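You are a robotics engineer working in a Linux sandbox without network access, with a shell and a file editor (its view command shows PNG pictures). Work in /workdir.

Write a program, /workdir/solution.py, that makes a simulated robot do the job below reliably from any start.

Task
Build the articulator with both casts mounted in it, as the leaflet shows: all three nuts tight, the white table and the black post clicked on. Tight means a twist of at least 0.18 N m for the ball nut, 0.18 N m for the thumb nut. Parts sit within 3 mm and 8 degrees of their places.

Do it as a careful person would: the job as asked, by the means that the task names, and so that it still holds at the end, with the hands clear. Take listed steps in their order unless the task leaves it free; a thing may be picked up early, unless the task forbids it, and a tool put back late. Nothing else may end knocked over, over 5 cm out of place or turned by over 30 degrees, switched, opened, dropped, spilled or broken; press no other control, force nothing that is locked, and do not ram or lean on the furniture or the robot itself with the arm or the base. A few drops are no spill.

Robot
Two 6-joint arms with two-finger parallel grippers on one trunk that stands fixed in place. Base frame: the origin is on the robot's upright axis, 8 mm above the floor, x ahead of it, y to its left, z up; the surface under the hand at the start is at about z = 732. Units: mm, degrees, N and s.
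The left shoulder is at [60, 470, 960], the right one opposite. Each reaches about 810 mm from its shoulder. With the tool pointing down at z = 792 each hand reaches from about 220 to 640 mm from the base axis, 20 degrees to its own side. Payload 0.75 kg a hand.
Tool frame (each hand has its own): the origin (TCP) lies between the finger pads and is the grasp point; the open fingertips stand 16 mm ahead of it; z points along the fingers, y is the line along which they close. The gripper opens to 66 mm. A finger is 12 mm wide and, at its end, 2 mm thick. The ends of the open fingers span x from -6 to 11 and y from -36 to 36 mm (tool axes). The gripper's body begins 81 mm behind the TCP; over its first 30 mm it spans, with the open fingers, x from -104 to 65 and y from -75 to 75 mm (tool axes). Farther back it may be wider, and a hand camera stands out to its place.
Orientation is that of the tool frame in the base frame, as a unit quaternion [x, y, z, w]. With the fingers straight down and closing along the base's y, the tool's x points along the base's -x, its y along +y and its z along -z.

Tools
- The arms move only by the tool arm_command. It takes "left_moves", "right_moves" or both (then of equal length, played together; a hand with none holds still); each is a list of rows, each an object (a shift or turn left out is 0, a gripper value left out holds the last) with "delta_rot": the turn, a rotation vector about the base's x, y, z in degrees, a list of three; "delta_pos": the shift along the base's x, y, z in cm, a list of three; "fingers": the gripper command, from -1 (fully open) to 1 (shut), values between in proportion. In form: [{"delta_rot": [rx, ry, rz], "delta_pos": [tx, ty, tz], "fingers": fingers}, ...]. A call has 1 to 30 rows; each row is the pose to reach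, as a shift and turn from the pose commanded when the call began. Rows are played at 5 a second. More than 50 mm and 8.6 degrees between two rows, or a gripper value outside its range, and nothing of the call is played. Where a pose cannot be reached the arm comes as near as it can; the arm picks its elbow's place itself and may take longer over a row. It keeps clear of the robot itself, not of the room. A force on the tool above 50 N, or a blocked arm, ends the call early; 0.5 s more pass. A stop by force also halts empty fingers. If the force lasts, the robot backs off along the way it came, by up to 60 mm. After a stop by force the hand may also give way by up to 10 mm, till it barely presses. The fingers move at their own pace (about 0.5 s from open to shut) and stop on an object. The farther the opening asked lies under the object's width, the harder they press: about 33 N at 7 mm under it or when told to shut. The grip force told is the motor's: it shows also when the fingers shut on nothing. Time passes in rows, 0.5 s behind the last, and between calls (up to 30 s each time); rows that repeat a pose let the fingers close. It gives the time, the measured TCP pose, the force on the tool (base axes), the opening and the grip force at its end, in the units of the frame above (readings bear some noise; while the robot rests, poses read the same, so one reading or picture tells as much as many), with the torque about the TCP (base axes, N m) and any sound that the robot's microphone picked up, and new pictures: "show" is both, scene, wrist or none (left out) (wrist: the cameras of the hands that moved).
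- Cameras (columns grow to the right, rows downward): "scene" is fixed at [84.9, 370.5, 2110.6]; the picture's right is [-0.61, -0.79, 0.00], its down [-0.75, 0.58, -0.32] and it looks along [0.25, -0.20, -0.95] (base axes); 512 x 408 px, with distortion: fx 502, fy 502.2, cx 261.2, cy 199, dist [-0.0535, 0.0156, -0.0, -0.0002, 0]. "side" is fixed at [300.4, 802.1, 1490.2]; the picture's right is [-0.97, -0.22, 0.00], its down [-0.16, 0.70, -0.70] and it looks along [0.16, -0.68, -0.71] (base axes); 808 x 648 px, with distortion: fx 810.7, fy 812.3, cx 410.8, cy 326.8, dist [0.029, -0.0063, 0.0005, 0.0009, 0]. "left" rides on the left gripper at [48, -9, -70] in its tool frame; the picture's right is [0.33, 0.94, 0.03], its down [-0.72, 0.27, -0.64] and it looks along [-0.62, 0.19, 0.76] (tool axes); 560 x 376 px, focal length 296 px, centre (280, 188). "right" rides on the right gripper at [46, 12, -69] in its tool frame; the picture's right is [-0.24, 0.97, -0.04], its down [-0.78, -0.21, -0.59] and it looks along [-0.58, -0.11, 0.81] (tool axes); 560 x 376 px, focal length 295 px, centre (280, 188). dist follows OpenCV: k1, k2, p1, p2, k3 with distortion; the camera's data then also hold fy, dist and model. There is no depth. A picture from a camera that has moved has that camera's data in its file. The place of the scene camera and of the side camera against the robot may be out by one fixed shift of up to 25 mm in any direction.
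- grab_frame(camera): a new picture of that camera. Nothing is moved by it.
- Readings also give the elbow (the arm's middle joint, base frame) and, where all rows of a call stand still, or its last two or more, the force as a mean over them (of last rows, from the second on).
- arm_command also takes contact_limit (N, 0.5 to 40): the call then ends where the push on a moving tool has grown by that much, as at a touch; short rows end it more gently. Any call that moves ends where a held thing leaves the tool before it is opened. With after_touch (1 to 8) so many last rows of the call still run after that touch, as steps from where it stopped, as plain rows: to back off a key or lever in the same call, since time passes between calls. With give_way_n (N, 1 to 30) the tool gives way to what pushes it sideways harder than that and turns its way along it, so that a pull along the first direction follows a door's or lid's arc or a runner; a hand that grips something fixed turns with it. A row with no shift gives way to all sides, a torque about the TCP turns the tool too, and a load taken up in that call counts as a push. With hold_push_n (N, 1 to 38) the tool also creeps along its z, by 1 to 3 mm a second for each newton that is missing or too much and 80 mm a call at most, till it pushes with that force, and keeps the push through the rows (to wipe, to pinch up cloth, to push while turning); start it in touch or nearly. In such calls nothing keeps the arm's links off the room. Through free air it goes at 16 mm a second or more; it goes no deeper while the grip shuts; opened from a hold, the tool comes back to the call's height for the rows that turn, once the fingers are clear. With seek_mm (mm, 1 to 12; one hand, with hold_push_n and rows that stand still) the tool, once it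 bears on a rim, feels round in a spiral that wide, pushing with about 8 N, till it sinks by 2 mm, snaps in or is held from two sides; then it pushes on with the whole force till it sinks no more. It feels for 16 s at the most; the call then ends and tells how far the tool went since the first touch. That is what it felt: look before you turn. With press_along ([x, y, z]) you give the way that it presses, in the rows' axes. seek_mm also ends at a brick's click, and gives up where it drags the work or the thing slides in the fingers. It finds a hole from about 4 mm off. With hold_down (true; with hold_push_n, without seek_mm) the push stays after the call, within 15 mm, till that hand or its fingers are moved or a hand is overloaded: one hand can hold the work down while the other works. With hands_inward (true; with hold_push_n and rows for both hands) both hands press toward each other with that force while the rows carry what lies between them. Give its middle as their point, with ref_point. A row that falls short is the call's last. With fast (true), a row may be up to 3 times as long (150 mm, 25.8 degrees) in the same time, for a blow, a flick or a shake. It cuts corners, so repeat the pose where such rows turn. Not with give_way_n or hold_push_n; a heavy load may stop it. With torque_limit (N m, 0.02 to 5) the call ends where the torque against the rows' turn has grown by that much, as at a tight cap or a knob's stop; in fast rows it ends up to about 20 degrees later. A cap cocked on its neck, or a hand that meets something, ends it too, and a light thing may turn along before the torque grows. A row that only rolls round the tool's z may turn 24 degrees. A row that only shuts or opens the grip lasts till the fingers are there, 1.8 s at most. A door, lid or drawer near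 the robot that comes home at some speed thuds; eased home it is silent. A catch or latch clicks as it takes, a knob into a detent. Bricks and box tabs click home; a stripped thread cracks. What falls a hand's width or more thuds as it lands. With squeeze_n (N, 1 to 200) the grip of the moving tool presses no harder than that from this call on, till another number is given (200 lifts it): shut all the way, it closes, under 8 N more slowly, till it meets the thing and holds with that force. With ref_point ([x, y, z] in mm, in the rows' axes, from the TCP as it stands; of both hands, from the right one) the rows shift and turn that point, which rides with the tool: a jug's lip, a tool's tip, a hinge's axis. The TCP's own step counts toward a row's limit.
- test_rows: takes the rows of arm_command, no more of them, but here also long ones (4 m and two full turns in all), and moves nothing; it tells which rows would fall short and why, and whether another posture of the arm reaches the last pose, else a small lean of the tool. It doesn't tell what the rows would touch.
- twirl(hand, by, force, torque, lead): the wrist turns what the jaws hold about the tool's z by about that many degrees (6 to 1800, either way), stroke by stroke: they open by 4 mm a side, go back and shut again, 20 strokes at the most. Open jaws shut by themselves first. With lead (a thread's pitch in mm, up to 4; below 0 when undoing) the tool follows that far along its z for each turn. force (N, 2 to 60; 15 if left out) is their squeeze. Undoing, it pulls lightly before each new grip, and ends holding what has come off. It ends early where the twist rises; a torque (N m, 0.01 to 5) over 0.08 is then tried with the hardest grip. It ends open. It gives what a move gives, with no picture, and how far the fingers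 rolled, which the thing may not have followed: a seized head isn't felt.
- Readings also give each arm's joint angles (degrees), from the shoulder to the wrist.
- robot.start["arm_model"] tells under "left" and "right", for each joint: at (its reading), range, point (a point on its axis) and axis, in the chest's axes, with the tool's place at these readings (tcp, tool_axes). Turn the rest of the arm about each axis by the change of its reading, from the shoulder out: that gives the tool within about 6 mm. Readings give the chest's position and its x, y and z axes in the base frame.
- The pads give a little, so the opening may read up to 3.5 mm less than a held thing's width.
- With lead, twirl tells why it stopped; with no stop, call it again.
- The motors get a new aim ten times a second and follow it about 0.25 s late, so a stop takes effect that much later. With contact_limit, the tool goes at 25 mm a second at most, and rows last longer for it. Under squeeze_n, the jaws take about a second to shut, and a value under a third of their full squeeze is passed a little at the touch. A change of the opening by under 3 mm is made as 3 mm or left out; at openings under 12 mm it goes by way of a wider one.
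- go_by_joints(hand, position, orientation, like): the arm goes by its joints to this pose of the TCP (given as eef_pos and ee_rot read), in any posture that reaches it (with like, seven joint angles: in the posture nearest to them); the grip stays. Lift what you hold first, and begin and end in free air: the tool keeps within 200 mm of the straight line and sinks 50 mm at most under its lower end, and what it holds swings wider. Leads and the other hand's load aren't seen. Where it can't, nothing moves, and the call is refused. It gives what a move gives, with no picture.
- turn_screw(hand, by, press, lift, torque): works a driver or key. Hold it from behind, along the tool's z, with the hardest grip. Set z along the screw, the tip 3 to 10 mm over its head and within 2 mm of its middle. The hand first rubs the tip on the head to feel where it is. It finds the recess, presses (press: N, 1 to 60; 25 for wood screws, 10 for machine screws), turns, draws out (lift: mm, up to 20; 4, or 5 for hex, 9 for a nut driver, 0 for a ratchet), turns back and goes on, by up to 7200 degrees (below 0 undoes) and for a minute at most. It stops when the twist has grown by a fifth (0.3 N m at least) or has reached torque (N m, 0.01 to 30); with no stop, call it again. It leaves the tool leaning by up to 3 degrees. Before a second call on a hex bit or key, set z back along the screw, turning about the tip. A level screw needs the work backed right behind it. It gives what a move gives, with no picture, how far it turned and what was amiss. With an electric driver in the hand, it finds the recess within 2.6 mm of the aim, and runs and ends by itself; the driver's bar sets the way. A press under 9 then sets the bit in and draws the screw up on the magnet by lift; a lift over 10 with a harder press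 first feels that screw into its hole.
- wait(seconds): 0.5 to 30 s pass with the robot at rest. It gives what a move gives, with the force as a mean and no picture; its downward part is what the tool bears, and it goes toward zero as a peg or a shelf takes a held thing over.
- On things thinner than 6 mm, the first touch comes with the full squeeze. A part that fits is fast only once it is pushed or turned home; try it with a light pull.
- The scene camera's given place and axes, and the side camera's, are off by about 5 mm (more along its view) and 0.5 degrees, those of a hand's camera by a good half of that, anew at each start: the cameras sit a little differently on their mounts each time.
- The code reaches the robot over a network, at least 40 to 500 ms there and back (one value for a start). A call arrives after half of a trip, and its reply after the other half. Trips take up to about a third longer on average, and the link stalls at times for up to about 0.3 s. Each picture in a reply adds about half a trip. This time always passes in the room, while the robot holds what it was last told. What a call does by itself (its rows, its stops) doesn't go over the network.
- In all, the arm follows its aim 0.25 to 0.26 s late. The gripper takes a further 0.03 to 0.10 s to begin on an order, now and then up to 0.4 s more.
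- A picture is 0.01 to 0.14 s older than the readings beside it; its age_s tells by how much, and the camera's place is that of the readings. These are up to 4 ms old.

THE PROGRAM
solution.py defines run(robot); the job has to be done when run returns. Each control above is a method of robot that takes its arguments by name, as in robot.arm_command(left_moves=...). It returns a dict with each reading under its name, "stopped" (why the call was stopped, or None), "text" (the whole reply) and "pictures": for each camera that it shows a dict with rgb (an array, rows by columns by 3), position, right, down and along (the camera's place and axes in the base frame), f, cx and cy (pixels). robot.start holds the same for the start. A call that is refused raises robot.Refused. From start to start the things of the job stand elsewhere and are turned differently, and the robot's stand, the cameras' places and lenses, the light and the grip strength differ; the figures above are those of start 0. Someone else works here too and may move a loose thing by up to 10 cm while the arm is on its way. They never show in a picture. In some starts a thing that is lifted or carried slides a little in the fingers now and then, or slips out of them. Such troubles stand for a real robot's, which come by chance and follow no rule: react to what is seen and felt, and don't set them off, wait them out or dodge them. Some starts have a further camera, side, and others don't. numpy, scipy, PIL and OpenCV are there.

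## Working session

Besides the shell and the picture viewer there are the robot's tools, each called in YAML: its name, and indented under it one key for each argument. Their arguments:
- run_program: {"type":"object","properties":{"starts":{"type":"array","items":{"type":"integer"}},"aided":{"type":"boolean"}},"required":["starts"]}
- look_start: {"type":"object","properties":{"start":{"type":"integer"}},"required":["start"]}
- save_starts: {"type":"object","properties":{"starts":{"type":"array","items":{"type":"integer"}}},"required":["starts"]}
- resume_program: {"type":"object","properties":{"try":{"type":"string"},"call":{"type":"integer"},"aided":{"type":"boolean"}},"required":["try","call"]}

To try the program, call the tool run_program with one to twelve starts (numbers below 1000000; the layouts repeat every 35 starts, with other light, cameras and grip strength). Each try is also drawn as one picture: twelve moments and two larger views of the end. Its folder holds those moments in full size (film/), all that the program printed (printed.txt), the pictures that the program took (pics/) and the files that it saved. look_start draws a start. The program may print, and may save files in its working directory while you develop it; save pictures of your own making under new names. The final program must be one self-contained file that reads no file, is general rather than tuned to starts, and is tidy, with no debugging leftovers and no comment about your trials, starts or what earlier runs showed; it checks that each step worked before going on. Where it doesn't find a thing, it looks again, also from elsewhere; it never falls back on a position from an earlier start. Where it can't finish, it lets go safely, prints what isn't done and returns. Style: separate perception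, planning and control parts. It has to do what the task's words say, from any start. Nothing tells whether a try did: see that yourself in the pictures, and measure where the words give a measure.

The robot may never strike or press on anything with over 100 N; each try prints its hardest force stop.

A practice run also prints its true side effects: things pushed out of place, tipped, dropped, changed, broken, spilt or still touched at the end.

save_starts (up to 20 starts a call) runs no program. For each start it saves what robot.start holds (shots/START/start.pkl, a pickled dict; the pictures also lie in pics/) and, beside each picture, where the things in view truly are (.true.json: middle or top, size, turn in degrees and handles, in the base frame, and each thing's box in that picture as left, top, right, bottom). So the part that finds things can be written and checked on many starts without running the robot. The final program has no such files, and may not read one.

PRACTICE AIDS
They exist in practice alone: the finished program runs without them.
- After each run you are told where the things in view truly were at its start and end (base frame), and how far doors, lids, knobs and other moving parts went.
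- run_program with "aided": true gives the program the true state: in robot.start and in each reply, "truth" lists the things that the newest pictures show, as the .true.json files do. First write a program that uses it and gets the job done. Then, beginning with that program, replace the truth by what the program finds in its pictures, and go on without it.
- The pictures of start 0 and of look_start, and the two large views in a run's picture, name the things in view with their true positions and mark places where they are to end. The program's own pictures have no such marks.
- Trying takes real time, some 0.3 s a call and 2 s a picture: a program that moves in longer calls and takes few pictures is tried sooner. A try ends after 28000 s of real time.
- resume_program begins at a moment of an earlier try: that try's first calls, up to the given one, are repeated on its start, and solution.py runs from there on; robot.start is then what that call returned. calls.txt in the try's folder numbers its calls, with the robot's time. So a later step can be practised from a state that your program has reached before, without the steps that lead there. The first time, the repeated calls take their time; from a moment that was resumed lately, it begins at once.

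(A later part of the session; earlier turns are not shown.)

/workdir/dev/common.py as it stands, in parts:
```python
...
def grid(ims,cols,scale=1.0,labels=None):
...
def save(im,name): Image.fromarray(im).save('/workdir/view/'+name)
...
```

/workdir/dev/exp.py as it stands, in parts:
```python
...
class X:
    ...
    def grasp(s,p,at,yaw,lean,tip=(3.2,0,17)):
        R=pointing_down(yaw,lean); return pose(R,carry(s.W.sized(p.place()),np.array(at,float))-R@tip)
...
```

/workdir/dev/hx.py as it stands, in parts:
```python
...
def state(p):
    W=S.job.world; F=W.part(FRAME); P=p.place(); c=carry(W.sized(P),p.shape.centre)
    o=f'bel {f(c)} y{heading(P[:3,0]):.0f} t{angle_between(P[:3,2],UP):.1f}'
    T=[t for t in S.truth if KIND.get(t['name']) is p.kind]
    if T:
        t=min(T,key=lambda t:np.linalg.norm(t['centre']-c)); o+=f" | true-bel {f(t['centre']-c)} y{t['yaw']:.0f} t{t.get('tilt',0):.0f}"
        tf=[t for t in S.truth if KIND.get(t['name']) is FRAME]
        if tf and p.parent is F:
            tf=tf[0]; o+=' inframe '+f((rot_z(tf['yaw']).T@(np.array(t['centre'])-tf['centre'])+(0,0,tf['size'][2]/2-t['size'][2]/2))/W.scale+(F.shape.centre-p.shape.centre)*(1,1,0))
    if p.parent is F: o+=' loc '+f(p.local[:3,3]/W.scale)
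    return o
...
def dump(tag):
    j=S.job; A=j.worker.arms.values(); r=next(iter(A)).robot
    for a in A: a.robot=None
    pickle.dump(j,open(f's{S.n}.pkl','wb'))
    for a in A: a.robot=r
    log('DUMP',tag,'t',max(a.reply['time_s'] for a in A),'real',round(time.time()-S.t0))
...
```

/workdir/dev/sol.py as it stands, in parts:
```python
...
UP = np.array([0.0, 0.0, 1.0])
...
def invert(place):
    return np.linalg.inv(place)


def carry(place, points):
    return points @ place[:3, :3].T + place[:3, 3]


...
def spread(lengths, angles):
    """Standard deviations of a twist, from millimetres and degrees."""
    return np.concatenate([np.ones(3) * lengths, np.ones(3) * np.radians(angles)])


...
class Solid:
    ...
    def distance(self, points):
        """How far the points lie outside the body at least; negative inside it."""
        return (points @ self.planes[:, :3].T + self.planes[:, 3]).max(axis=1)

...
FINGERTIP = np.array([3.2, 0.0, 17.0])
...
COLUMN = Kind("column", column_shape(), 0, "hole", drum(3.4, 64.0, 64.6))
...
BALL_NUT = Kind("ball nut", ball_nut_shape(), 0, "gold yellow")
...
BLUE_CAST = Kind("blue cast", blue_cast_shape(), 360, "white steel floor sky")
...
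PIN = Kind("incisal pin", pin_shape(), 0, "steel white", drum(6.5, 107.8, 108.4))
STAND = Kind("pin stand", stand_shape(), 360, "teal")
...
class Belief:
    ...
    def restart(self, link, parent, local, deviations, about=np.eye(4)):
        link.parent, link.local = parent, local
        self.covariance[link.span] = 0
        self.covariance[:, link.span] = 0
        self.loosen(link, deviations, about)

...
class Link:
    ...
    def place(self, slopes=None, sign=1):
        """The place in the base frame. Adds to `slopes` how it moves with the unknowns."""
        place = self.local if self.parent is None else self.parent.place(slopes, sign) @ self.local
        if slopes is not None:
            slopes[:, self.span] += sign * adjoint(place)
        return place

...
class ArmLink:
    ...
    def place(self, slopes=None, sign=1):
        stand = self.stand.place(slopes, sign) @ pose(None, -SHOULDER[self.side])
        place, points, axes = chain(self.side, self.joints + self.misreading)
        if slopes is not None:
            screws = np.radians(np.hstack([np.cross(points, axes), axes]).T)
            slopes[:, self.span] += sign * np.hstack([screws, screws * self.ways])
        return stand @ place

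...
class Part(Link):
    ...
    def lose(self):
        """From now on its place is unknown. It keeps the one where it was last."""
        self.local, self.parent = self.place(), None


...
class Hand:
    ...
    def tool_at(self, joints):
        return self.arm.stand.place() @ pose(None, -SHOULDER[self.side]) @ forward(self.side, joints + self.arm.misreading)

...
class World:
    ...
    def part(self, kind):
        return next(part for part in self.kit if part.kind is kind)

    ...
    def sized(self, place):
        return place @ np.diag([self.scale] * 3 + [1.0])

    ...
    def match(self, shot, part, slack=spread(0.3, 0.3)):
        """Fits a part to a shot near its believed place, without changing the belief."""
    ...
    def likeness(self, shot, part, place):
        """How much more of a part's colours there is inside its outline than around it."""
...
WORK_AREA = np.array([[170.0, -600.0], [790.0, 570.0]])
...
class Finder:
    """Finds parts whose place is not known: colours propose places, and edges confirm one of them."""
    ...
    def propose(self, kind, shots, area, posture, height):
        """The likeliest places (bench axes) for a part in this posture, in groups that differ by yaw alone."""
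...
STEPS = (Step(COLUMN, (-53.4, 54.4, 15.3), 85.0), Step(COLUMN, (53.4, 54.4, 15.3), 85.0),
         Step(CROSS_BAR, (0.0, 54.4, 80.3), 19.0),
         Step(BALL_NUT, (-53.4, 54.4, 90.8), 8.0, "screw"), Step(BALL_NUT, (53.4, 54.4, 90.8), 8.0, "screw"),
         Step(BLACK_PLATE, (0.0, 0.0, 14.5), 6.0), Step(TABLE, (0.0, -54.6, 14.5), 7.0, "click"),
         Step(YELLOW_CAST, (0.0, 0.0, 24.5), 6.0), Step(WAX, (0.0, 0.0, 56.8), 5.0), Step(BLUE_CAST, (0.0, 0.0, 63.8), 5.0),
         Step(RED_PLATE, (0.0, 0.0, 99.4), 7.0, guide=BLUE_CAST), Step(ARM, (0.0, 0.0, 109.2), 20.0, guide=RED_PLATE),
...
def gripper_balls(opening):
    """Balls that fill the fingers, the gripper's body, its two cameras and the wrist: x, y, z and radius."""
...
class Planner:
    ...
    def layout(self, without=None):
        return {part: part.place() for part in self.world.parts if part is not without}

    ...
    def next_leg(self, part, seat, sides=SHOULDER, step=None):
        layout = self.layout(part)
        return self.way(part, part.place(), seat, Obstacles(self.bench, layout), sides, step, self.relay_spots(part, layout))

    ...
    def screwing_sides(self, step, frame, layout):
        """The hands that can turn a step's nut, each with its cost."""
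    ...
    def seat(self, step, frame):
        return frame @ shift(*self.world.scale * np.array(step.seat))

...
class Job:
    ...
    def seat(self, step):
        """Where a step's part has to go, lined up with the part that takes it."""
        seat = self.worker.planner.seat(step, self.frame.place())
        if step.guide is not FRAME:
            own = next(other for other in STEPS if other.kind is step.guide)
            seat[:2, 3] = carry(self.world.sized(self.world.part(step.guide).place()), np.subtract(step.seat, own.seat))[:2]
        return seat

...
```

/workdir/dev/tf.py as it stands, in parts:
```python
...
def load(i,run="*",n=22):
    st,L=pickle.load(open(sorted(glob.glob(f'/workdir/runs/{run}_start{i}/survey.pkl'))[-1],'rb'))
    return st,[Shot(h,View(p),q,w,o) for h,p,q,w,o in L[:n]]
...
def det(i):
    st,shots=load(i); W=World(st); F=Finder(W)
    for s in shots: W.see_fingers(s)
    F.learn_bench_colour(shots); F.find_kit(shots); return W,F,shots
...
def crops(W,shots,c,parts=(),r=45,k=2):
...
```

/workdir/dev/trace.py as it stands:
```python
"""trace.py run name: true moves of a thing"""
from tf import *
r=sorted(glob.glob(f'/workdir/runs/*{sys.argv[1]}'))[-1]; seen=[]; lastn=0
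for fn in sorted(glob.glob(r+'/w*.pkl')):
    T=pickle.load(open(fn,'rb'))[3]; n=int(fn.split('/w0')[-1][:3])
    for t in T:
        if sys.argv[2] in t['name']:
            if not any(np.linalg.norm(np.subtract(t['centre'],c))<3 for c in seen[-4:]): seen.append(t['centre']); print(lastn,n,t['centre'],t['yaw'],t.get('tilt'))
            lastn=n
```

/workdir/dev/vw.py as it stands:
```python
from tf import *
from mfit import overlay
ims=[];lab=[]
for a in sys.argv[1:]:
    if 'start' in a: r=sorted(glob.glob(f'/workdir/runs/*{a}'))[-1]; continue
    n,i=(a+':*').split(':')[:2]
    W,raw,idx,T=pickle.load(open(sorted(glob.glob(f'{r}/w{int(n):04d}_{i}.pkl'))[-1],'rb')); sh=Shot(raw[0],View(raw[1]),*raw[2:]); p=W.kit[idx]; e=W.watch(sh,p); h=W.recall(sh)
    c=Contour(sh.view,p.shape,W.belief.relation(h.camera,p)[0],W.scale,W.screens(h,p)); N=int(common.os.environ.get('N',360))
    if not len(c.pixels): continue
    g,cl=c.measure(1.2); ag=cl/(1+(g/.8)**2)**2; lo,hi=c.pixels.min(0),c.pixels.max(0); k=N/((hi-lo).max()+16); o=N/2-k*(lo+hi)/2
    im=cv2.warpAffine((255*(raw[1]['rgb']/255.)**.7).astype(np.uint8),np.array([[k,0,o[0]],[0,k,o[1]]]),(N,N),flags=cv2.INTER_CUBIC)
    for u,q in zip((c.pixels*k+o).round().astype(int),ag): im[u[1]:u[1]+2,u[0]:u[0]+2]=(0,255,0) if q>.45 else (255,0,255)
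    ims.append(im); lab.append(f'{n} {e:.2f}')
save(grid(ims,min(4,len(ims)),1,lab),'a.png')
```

```bash
cd /workdir; for r in 92 49 46 91; do echo == $r; grep -B8 "!!.*held thing" runs/035_start$r/log.txt | grep "pick\|shut\|!!\|look" | sed 's/  */ /g; s/; the commanded pose is now the measured one//; s/true-bel/d/' | cut -c1-120; done; cd dev; python trace.py 5_start49 "blue m" | tail -3;  python trace.py 5_start46 "red m" | tail -3; python trace.py 5_start92 "post" | tail -22
```

```text
== 92
 80 look cross bar 0.40 bel (547.9 275.1 757.1) y97 t0.5 | d (1.1 1.9 -0.1) y-83 t0
 85 shut 21.4 F(-4.6 1.1 -0.3) T-0.06 w20.6 tip(548.2 274.2 753.4)
 86 look cross bar 0.16 bel (547.4 275.9 783.1) y97 t2.3 | d (1.6 1.1 0.9) y-83 t0
 87 !! stopped in row 4 (left hand): the held thing left the tool 
 115 look cross bar 0.27 bel (302.8 127.9 821.8) y31 t1.1 | d (1.2 2.1 0.2) y-150 t0 inframe (-0.1 54.2 80.9) loc (-0.7 
 115 pick left ball nut lean 0 tilt 0 q [-45. 40. 91. 1. 48. 117.]
 116 look ball nut 0.57 bel (398.9 145.5 750.0) y-1 t0.0 | d (1.1 1.5 -1.0) y-52 t0
 117 look ball nut 0.53 bel (398.9 145.5 750.0) y-1 t0.0 | d (1.1 1.5 -1.0) y-52 t0
 121 shut 25.0 F(5.7 -4.9 0.3) T-0.04 w23.8 tip(399.2 145.2 738.0)
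 122 !! stopped in row 6 (left hand): the held thing left the tool 
== 49
 411 look blue cast 0.44 bel (591.1 66.2 763.7) y120 t0.0 | d (-5.1 -0.2 -1.7) y120 t0
 413 shut 46.9 F(-7.2 5.2 3.0) T0.02 w47.9 tip(592.9 64.0 766.2)
 414 look blue cast 0.13 bel (590.4 66.7 788.3) y121 t1.3 | d (-5.4 -0.7 -1.3) y120 t1
 415 !! stopped in row 8 (left hand): the held thing left the tool heard: thud
== 46
 399 look red plate 0.59 bel (407.2 -271.9 749.1) y33 t0.0 | d (0.8 2.9 0.9) y-147 t0
 402 shut 52.5 F(3.8 3.3 -0.9) T0.02 w51.2 tip(407.3 -271.5 737.3)
 403 look red plate 0.32 bel (408.4 -270.6 779.0) y32 t0.1 | d (0.6 2.6 0.0) y-147 t0
 404 !! stopped in row 10 (right hand): the held thing left the tool heard: thud
== 91
 474 look yellow cast 0.66 bel (501.2 -239.9 749.3) y19 t0.0 | d (-3.2 -1.1 0.7) y18 t0
 476 shut 47.8 F(-4.0 -2.8 3.5) T0.08 w47.5 tip(500.9 -237.6 746.4)
 477 look yellow cast 0.40 bel (497.8 -239.0 774.1) y19 t0.5 | d (-2.8 -2.0 -0.1) y18 t1
 478 !! stopped in row 4 (right hand): the held thing left the tool 
0 24 [586.0, 66.0, 762.0] 120.0 0
411 414 [585.0, 66.0, 787.0] 120.0 1
0 24 [408.0, -269.0, 750.0] -147.0 0
399 403 [409.0, -268.0, 779.0] -147.0 0
611 618 [439.0, 161.0, 751.0] 45.0 180
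624 625 [307.0, 132.0, 915.0] 45.0 179
625 626 [308.0, 131.0, 884.0] 45.0 179
626 632 [306.0, 131.0, 888.0] 45.0 178
639 652 [309.0, 122.0, 874.0] 46.0 180
662 665 [308.0, 123.0, 903.0] 46.0 178
665 666 [308.0, 131.0, 917.0] 62.0 178
666 667 [308.0, 132.0, 884.0] 62.0 179
673 681 [306.0, 130.0, 885.0] 61.0 177
696 702 [309.0, 129.0, 884.0] 65.0 176
702 714 [312.0, 123.0, 874.0] 65.0 180
720 723 [312.0, 123.0, 903.0] 65.0 180
723 725 [306.0, 131.0, 915.0] -159.0 179
725 726 [307.0, 131.0, 885.0] -159.0 179
726 732 [304.0, 132.0, 885.0] -160.0 177
740 753 [314.0, 126.0, 874.0] -161.0 180
763 766 [315.0, 125.0, 903.0] -161.0 180
766 767 [305.0, 132.0, 916.0] -161.0 179
767 768 [307.0, 131.0, 884.0] -161.0 179
768 774 [305.0, 130.0, 886.0] -160.0 178
774 781 [309.0, 130.0, 886.0] -160.0 177
781 796 [314.0, 125.0, 874.0] -158.0 180
```

```bash
cd /workdir; W=140 ./lg 5_start85 455 475 "DUMP" | head -16; n=$(grep -m1 "== black post" runs/035_start67/log.txt | awk '{print $1}'); W=140 ./lg 5_start67 $n 690 "DUMP\|stops so\|^ *bel\|work" | head -60;  cd dev; cat > t1.py <<'E'
from tf import *
W,F,shots=det(101); pickle.dump(W,open('/tmp/W101.pkl','wb'))
print([p.place()[:3,3] for p in W.kit if p.kind in (COLUMN,STAND)])
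save(grid(sum([crops(W,shots,c,[p for p in W.kit if p.kind in (COLUMN,STAND)],r=80,k=1) for c in [(211,314,790)]],[]),8,1,None),'a.png')
E
rm -f ../view/a.png; OPENBLAS_NUM_THREADS=1 python t1.py
```

```text
 456 look blue cast 0.34 bel (727.3 -210 761.7) y-85 t0 | d (-3.3 3 -0.7) y-84 t0
 457 look blue cast 0.18 bel (727.4 -209.8 761.7) y-85 t0 | d (-3.4 2.8 -0.7) y-84 t0
 458 settle (-0.1 -0.6 -0.5)
 460 settle (0 0.4 0)
 461 TROUBLE the fingers did not close on the blue cast
 461 recover
 466 pick right blue cast lean 46 tilt -10 q [ 15. 65. 47. 42. 32. -69.]
 467 look blue cast -0.23 bel (727.4 -209.8 761.7) y-85 t0 | d (34.6 20.8 -0.7) y-107 t0
 467 search
 472 found 1.427167717835002 bel (765.1 -192.2 761.7) y-105 t0 | d (-3.1 3.2 -0.7) y-107 t0
 472 TROUBLE the blue cast has been moved
 472 recover
 472 TROUBLE no hand can bring the blue cast to its place
 472 recover
 472 TROUBLE no hand can bring the blue cast to its place
 472 recover
 616 look thumb nut 0.32 bel (301.7 12.4 864.5) y-1 t0.2 | d (3.3 -2.4 -0.5) y2 t0 inframe (-0.1 0.1 119.1) loc (0.1 0.2 119.1)
 616 pick left black post lean 46 tilt -10 q [ -6. 30. 146. -125. 42. 163.]
 618 look black post 0.58 bel (373 341.2 743.2) y148 t90 | d (8 -5.2 -0.2) y147 t91
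 619 look black post 0.65 bel (372.5 341.5 743.2) y148 t90 | d (8.5 -5.5 -0.2) y147 t91
 619 settle (-0.7 -0.9 0)
 623 settle (-0.5 1 0.1)
 624 shut 13 F(-5.2 4.2 6.6) T0.01 w12.7 tip(374.3 340.6 741.6)
 625 burden 0 
 625 look black post 0.24 bel (375.3 342.5 774.6) y25 t91 | d (9.7 -6.5 -0.6) y-130 t90
 625 put_down
 627 look black post 0.32 bel (514.5 342.9 785.3) y-91 t1.8 | d (6.5 -5.9 -4.3) y83 t4
 628 look black post 0.29 bel (513 341.6 758.9) y-91 t0.9 | d (7 -5.6 -3.9) y83 t2
 634 settle (-0.7 -0.9 0.4)
 635 lower True (3.3 -0.7 3.6) lean -46 tilt -6 F(-7.6 0.3 12.3) T-0.21 w12.5 tip(516.3 340.3 754.1)
 635 let_go
 638 look black post 0.63 bel (516.1 341.3 751.7) y-90 t0 | d (6.9 -5.3 -0.7) y84 t0
 638 pick left black post lean 0 tilt 0 q [-18. 41. 86. 5. 51. -15.]
 639 look black post 0.63 bel (516 341.1 751.7) y-90 t0 | d (7 -5.1 -0.7) y84 t0
 640 look black post 0.63 bel (515.9 341.1 751.7) y-90 t0 | d (7.1 -5.1 -0.7) y84 t0
 640 settle (0.4 -0.2 0.7)
 641 settle (0.5 -0.1 -0.1)
 642 shut 13.3 F(2.7 -1.1 4.1) T01 w12 tip(516.2 340.6 750.6)
 643 burden 0 
 643 look black post 0.29 bel (516.6 340 781.7) y-90 t0.2 | d (7.4 -5 -0.7) y84 t0
 643 insert
 643 hover
 644 look black post 0.27 bel (300.4 65.9 919.9) y-151 t0.2 | d (4.6 -2.9 -0.9) y23 t0
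 645 look black post 0.26 bel (302.7 66.5 888.6) y-151 t0.2 | d (4.3 -2.5 -0.6) y23 t0
 649 settle (0.4 -0.1 0.7)
 650 lower True (0.6 0.2 -2.4) lean 0 tilt 0 F(0 -1.2 6.7) T0.05 w12.2 tip(307.1 46.3 871.2)
 650 push_home
 651 press left 12 F(-3 6.2 16.6) T0.02 w12.2 tip(307.1 46.4 871)
 652 press left 22 F(4.3 -5.5 31) T0.1 w12.2 tip(307.1 46.5 870.9)
 653 press left 30 F(-1.4 3.9 34.6) T0.03 w12.2 tip(306.9 46.5 870.9)
 653 let_go
 656 search
 660 found 1.6695495786202328 bel (301.1 10.3 786.5) y-2 t0 | d (3.9 -2.3 -0.5) y-2 t0
 660 look black post -0.23 bel (302.9 67.5 875) y-152 t0 | d (8.1 -23.5 -3) y24 t0 inframe (4.7 33.9 119.6) loc (0.2 54.7 122)
 661 look black post -0.21 bel (302.8 67.4 875) y-152 t0 | d (8.2 -23.4 -3) y24 t0 inframe (4.7 33.9 119.6) loc (0.2 54.7 122)
 663 look black post -0.19 bel (302.5 67.6 875) y-151 t0 | d (8.5 -23.6 -3) y24 t0 inframe (4.7 33.9 119.6) loc (0.2 54.7 122)
 663 TROUBLE the black post does not sit right
 663 recover
 663 search
 668 found 0 bel (302.5 67.6 875) y-151 t0 | d (8.5 -23.6 -3) y24 t0
 668 tour
 690 found 0 bel (302.5 67.6 875) y-151 t0 | d (8.5 -23.6 -3) y24 t0
 690 TROUBLE the black post is nowhere to be seen
 690 recover
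 690 search
[array([239.3, 370.7, 741.5]), array([409.4, 115.3, 741.5]), array([0., 0., 0.])]
```

View /workdir/view/a.png

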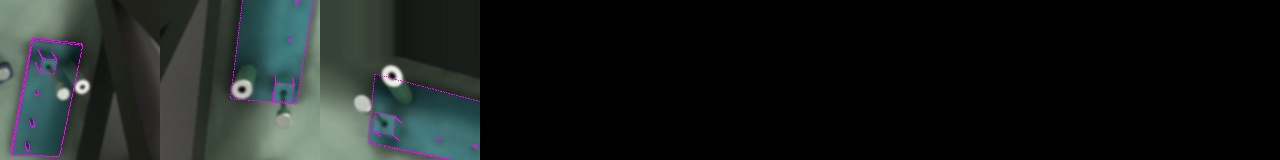

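```bash
cd /workdir; W=140 ./lg 5_start67 644 645 "DUMP\|stops so\|^ *bel\|look"; grep -B7 "!! stopped.*force on" runs/035_start67/log.txt | grep -v "!! stops so\|DUMP\|TROUB" | sed 's/  */ /g' | cut -c1-110 | head -24; cd dev; rm -f ../view/a.png; python vw.py 5_start67 644:0 645:0 5_start85 457; cat > t1.py <<'E'
from tf import *
W=pickle.load(open('/tmp/W101.pkl','rb')); st,shots=load(101); F=Finder(W)
p=W.kit[-1]
for g in F.propose(COLUMN,shots,WORK_AREA,np.eye(3),None):
  W.belief.restart(p,W.bench,g[0],spread((2,2,.05),0)); o=[]
  for s in shots:
    f=W.match(s,p)
    if f: o.append(f'{s.side[0]} q{f.quality:.2f} s{f.share:.1f} l{W.likeness(s,p,f.place):.2f}')
  print(g[0][:3,3],*o,sep=' | '); p.lose()
E
OPENBLAS_NUM_THREADS=1 python t1.py
```

```text
 644 work True bel (302.4 9.6 786.4) y-1 t0 | d (2.6 -1.6 -0.4) y-2 t0 
 645 work False bel (305 -10.7 786.4) y-1 t0 | d (0 18.7 -0.4) y-2 t0 
 116 pick left ball nut lean -15 tilt 0 q [-55. 31. 111. -15. 43. -52.]
 117 look ball nut 0.53 bel (239.9 149.0 751.3) y0 t0.0 | true-bel (4.1 -1.0 -2.3) y-154 t0
 118 look ball nut 0.45 bel (239.8 148.9 751.2) y0 t0.0 | true-bel (4.2 -0.9 -2.2) y-154 t0
 118 settle (1.9 0.4 0.7)
 119 ASTRAY left [-0.2 2.1 0.5 -0.1 0.2 -0.2] [-0.1 -0.2 0.4 -0. -0.2 -0.1] [-54. 29. 110. -15. 43. -52.]
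 120 ASTRAY left [-0.2 2. 0.6 0.3 0.1 -0.1] [0. 0. 0. 0. 0. 0.] [-54. 29. 110. -15. 43. -52.]
 121 !! stopped in row 3 (left hand): the force on the tool passed its limit at 50 N (the readings are from af
--
 126 pick left ball nut lean -15 tilt 0 q [-55. 31. 111. -15. 43. -52.]
 127 look ball nut 0.54 bel (239.8 148.8 751.2) y0 t0.0 | true-bel (4.2 -0.8 -2.2) y-154 t0
 128 look ball nut 0.49 bel (239.8 148.7 751.2) y0 t0.0 | true-bel (4.2 -0.7 -2.2) y-154 t0
 128 settle (1.2 -1.3 -0.1)
 129 ASTRAY left [-0.1 2.1 0.5 0.1 0.2 -0.2] [ 0. -0. -0. -0.1 0.1 0.2] [-55. 29. 110. -15. 43. -52.]
 130 ASTRAY left [ 0. 2. 0.6 0.1 -0. -0.5] [0. 0. 0. 0. 0. 0.] [-55. 29. 110. -15. 43. -52.]
 131 !! stopped in row 3 (left hand): the force on the tool passed its limit at 50 N (the readings are from af
--
 136 pick left ball nut lean -15 tilt 0 q [-55. 31. 111. -15. 43. -53.]
 137 look ball nut 0.53 bel (239.7 148.7 751.2) y1 t0.0 | true-bel (4.3 -0.7 -2.2) y-154 t0
 138 look ball nut 0.45 bel (239.7 148.7 751.1) y0 t0.0 | true-bel (4.3 -0.7 -2.1) y-154 t0
 138 settle (0.0 -0.6 -0.1)
 139 ASTRAY left [-0.2 2.3 0.4 0. -0.1 -0.4] [ 0. 0. -0. -0.1 0. 0.2] [-55. 29. 111. -15. 43. -52.]
 140 ASTRAY left [ 0.1 2.2 0.4 0.1 0.7 -0.2] [0. 0. 0. 0. 0. 0.] [-55. 29. 111. -15. 43. -52.]
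 141 !! stopped in row 2 (left hand): the force on the tool passed its limit at 51 N (the readings are from af
--
[215.  312.    8.4] | l q0.33 s1.0 l0.48 | l q0.32 s1.0 l0.83 | l q0.33 s1.0 l0.82
[566. 264.   0.] | l q0.22 s1.0 l0.52 | l q0.28 s1.0 l0.72 | l q0.34 s0.9 l0.39 | l q0.26 s1.0 l0.74 | l q0.20 s1.0 l0.61 | l q0.24 s1.0 l0.64 | l q0.22 s1.0 l0.42 | r q0.18 s0.2 l0.00
[ 732.5 -376.5    0. ] | r q0.08 s1.0 l0.51 | r q0.26 s0.6 l0.28
[ 738.5 -259.5    0. ] | r q0.28 s0.2 l0.00 | r q0.40 s0.7 l0.65 | r q0.29 s1.0 l0.69 | r q0.31 s1.0 l0.63
```

View /workdir/view/a.png

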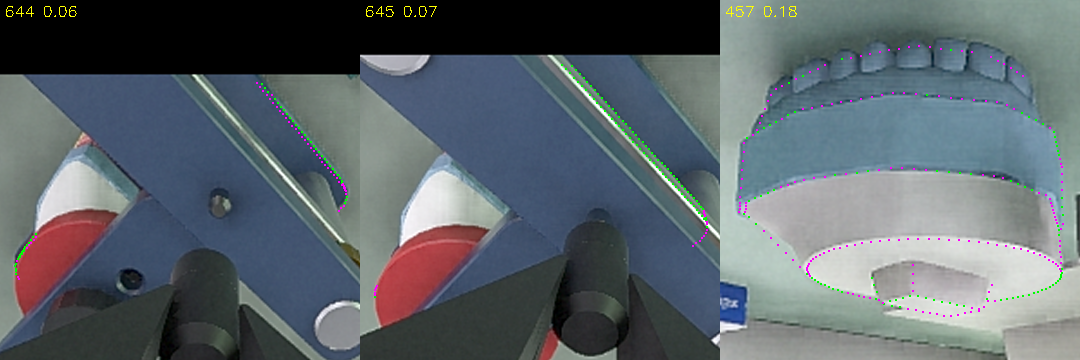

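```bash
cd /workdir/dev; cat > t1.py <<'E'
from tf import *
J=pickle.load(open('/workdir/runs/035_start67/s116.pkl','rb')); W=J.world; P=J.worker.planner; h=W.hands['left']
r=np.loadtxt('/workdir/runs/035_start67/aims.txt'); 
for n in (118,119,120):
    q=r[r[:,0]==n][0][9:15]; T=h.tool_at(q); print(n,carry(T,FINGERTIP),r[r[:,0]==n][0][15:21], 'pin top in tool',carry(invert(T)@W.sized(W.part(PIN).place()),109.2*UP))
B=gripper_balls(40); pts=carry(T,B[:,:3])
for p in W.parts:
    d=np.min([s.distance(carry(invert(W.sized(p.place())),pts)) for s in p.shape.solids],0)-B[:,3]
    if d.min()<25: print(p.kind.name,d.min().round(1),B[d.argmin()])
for s in P.bench.solids: d=s.distance(pts)-B[:,3]; print(d.min().round(),B[d.argmin()])
st=STEPS[3]; p=min((p for p in W.kit if p.kind is BALL_NUT),key=lambda p:p.local[0,3]); seat=J.seat(st)
l,c=P.next_leg(p,seat,P.screwing_sides(st,J.frame.place(),P.layout(p)),st); print(l.cost,c)
J=pickle.load(open(sorted(glob.glob('/workdir/runs/035_start85/s45*.pkl'))[-1],'rb')); l,c=J.worker.planner.next_leg(J.world.part(BLUE_CAST),J.seat(STEPS[9]),step=STEPS[9]); print(l.cost,l.grasp.width,carry(l.grasp.tool,FINGERTIP))
E
OPENBLAS_NUM_THREADS=1 python t1.py; grep -m1 -A0 "^ 14[0-9] pick" ../runs/035_start67/log.txt; python trace.py 5_start67 incisal
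```

```text
118 [245.2 149.9 758.9] [ 1.6 -0.7  5.4  0.1  0.  -0. ] pin top in tool [-34.2 -32.9 -94.5]
119 [248.1 139.7 756. ] [ 1.8  1.4 23.2 -0.4 -0.9  0.1] pin top in tool [-36.3 -26.7 -95.5]
120 [247.  138.9 755.6] [-1.4  7.4 41.2 -1.1 -2.2  0.3] pin top in tool [-36.6 -26.6 -96.3]
frame 23.8 [   0.  -57. -103.   27.]
pin stand 8.9 [ -1.1 -21.2  16.    1. ]
incisal pin 0.1 [ -45.    0. -114.   27.]
cross bar 15.3 [   0.  -57. -103.   27.]
ball nut 2.7 [ 7.4 21.7 14.   1.3]
column 19.3 [ 18.7 -44.8 -46.    6. ]
18.0 [ 47.  10. -78.  20.]
207.0 [   0.   57. -103.   27.]
488.0 [   0.  -57. -103.   27.]
248.0 [ -82.    0. -108.   32.]
11.64185022836756 24.599841472465467
14.902850284642424 61.256 [ 9.1  4.1 28.5]
 146 pick left ball nut lean -15 tilt 0 q [-55.  31. 111. -15.  43. -53.]
0 24 [321.0, 133.0, 801.0] -96.0 0
```

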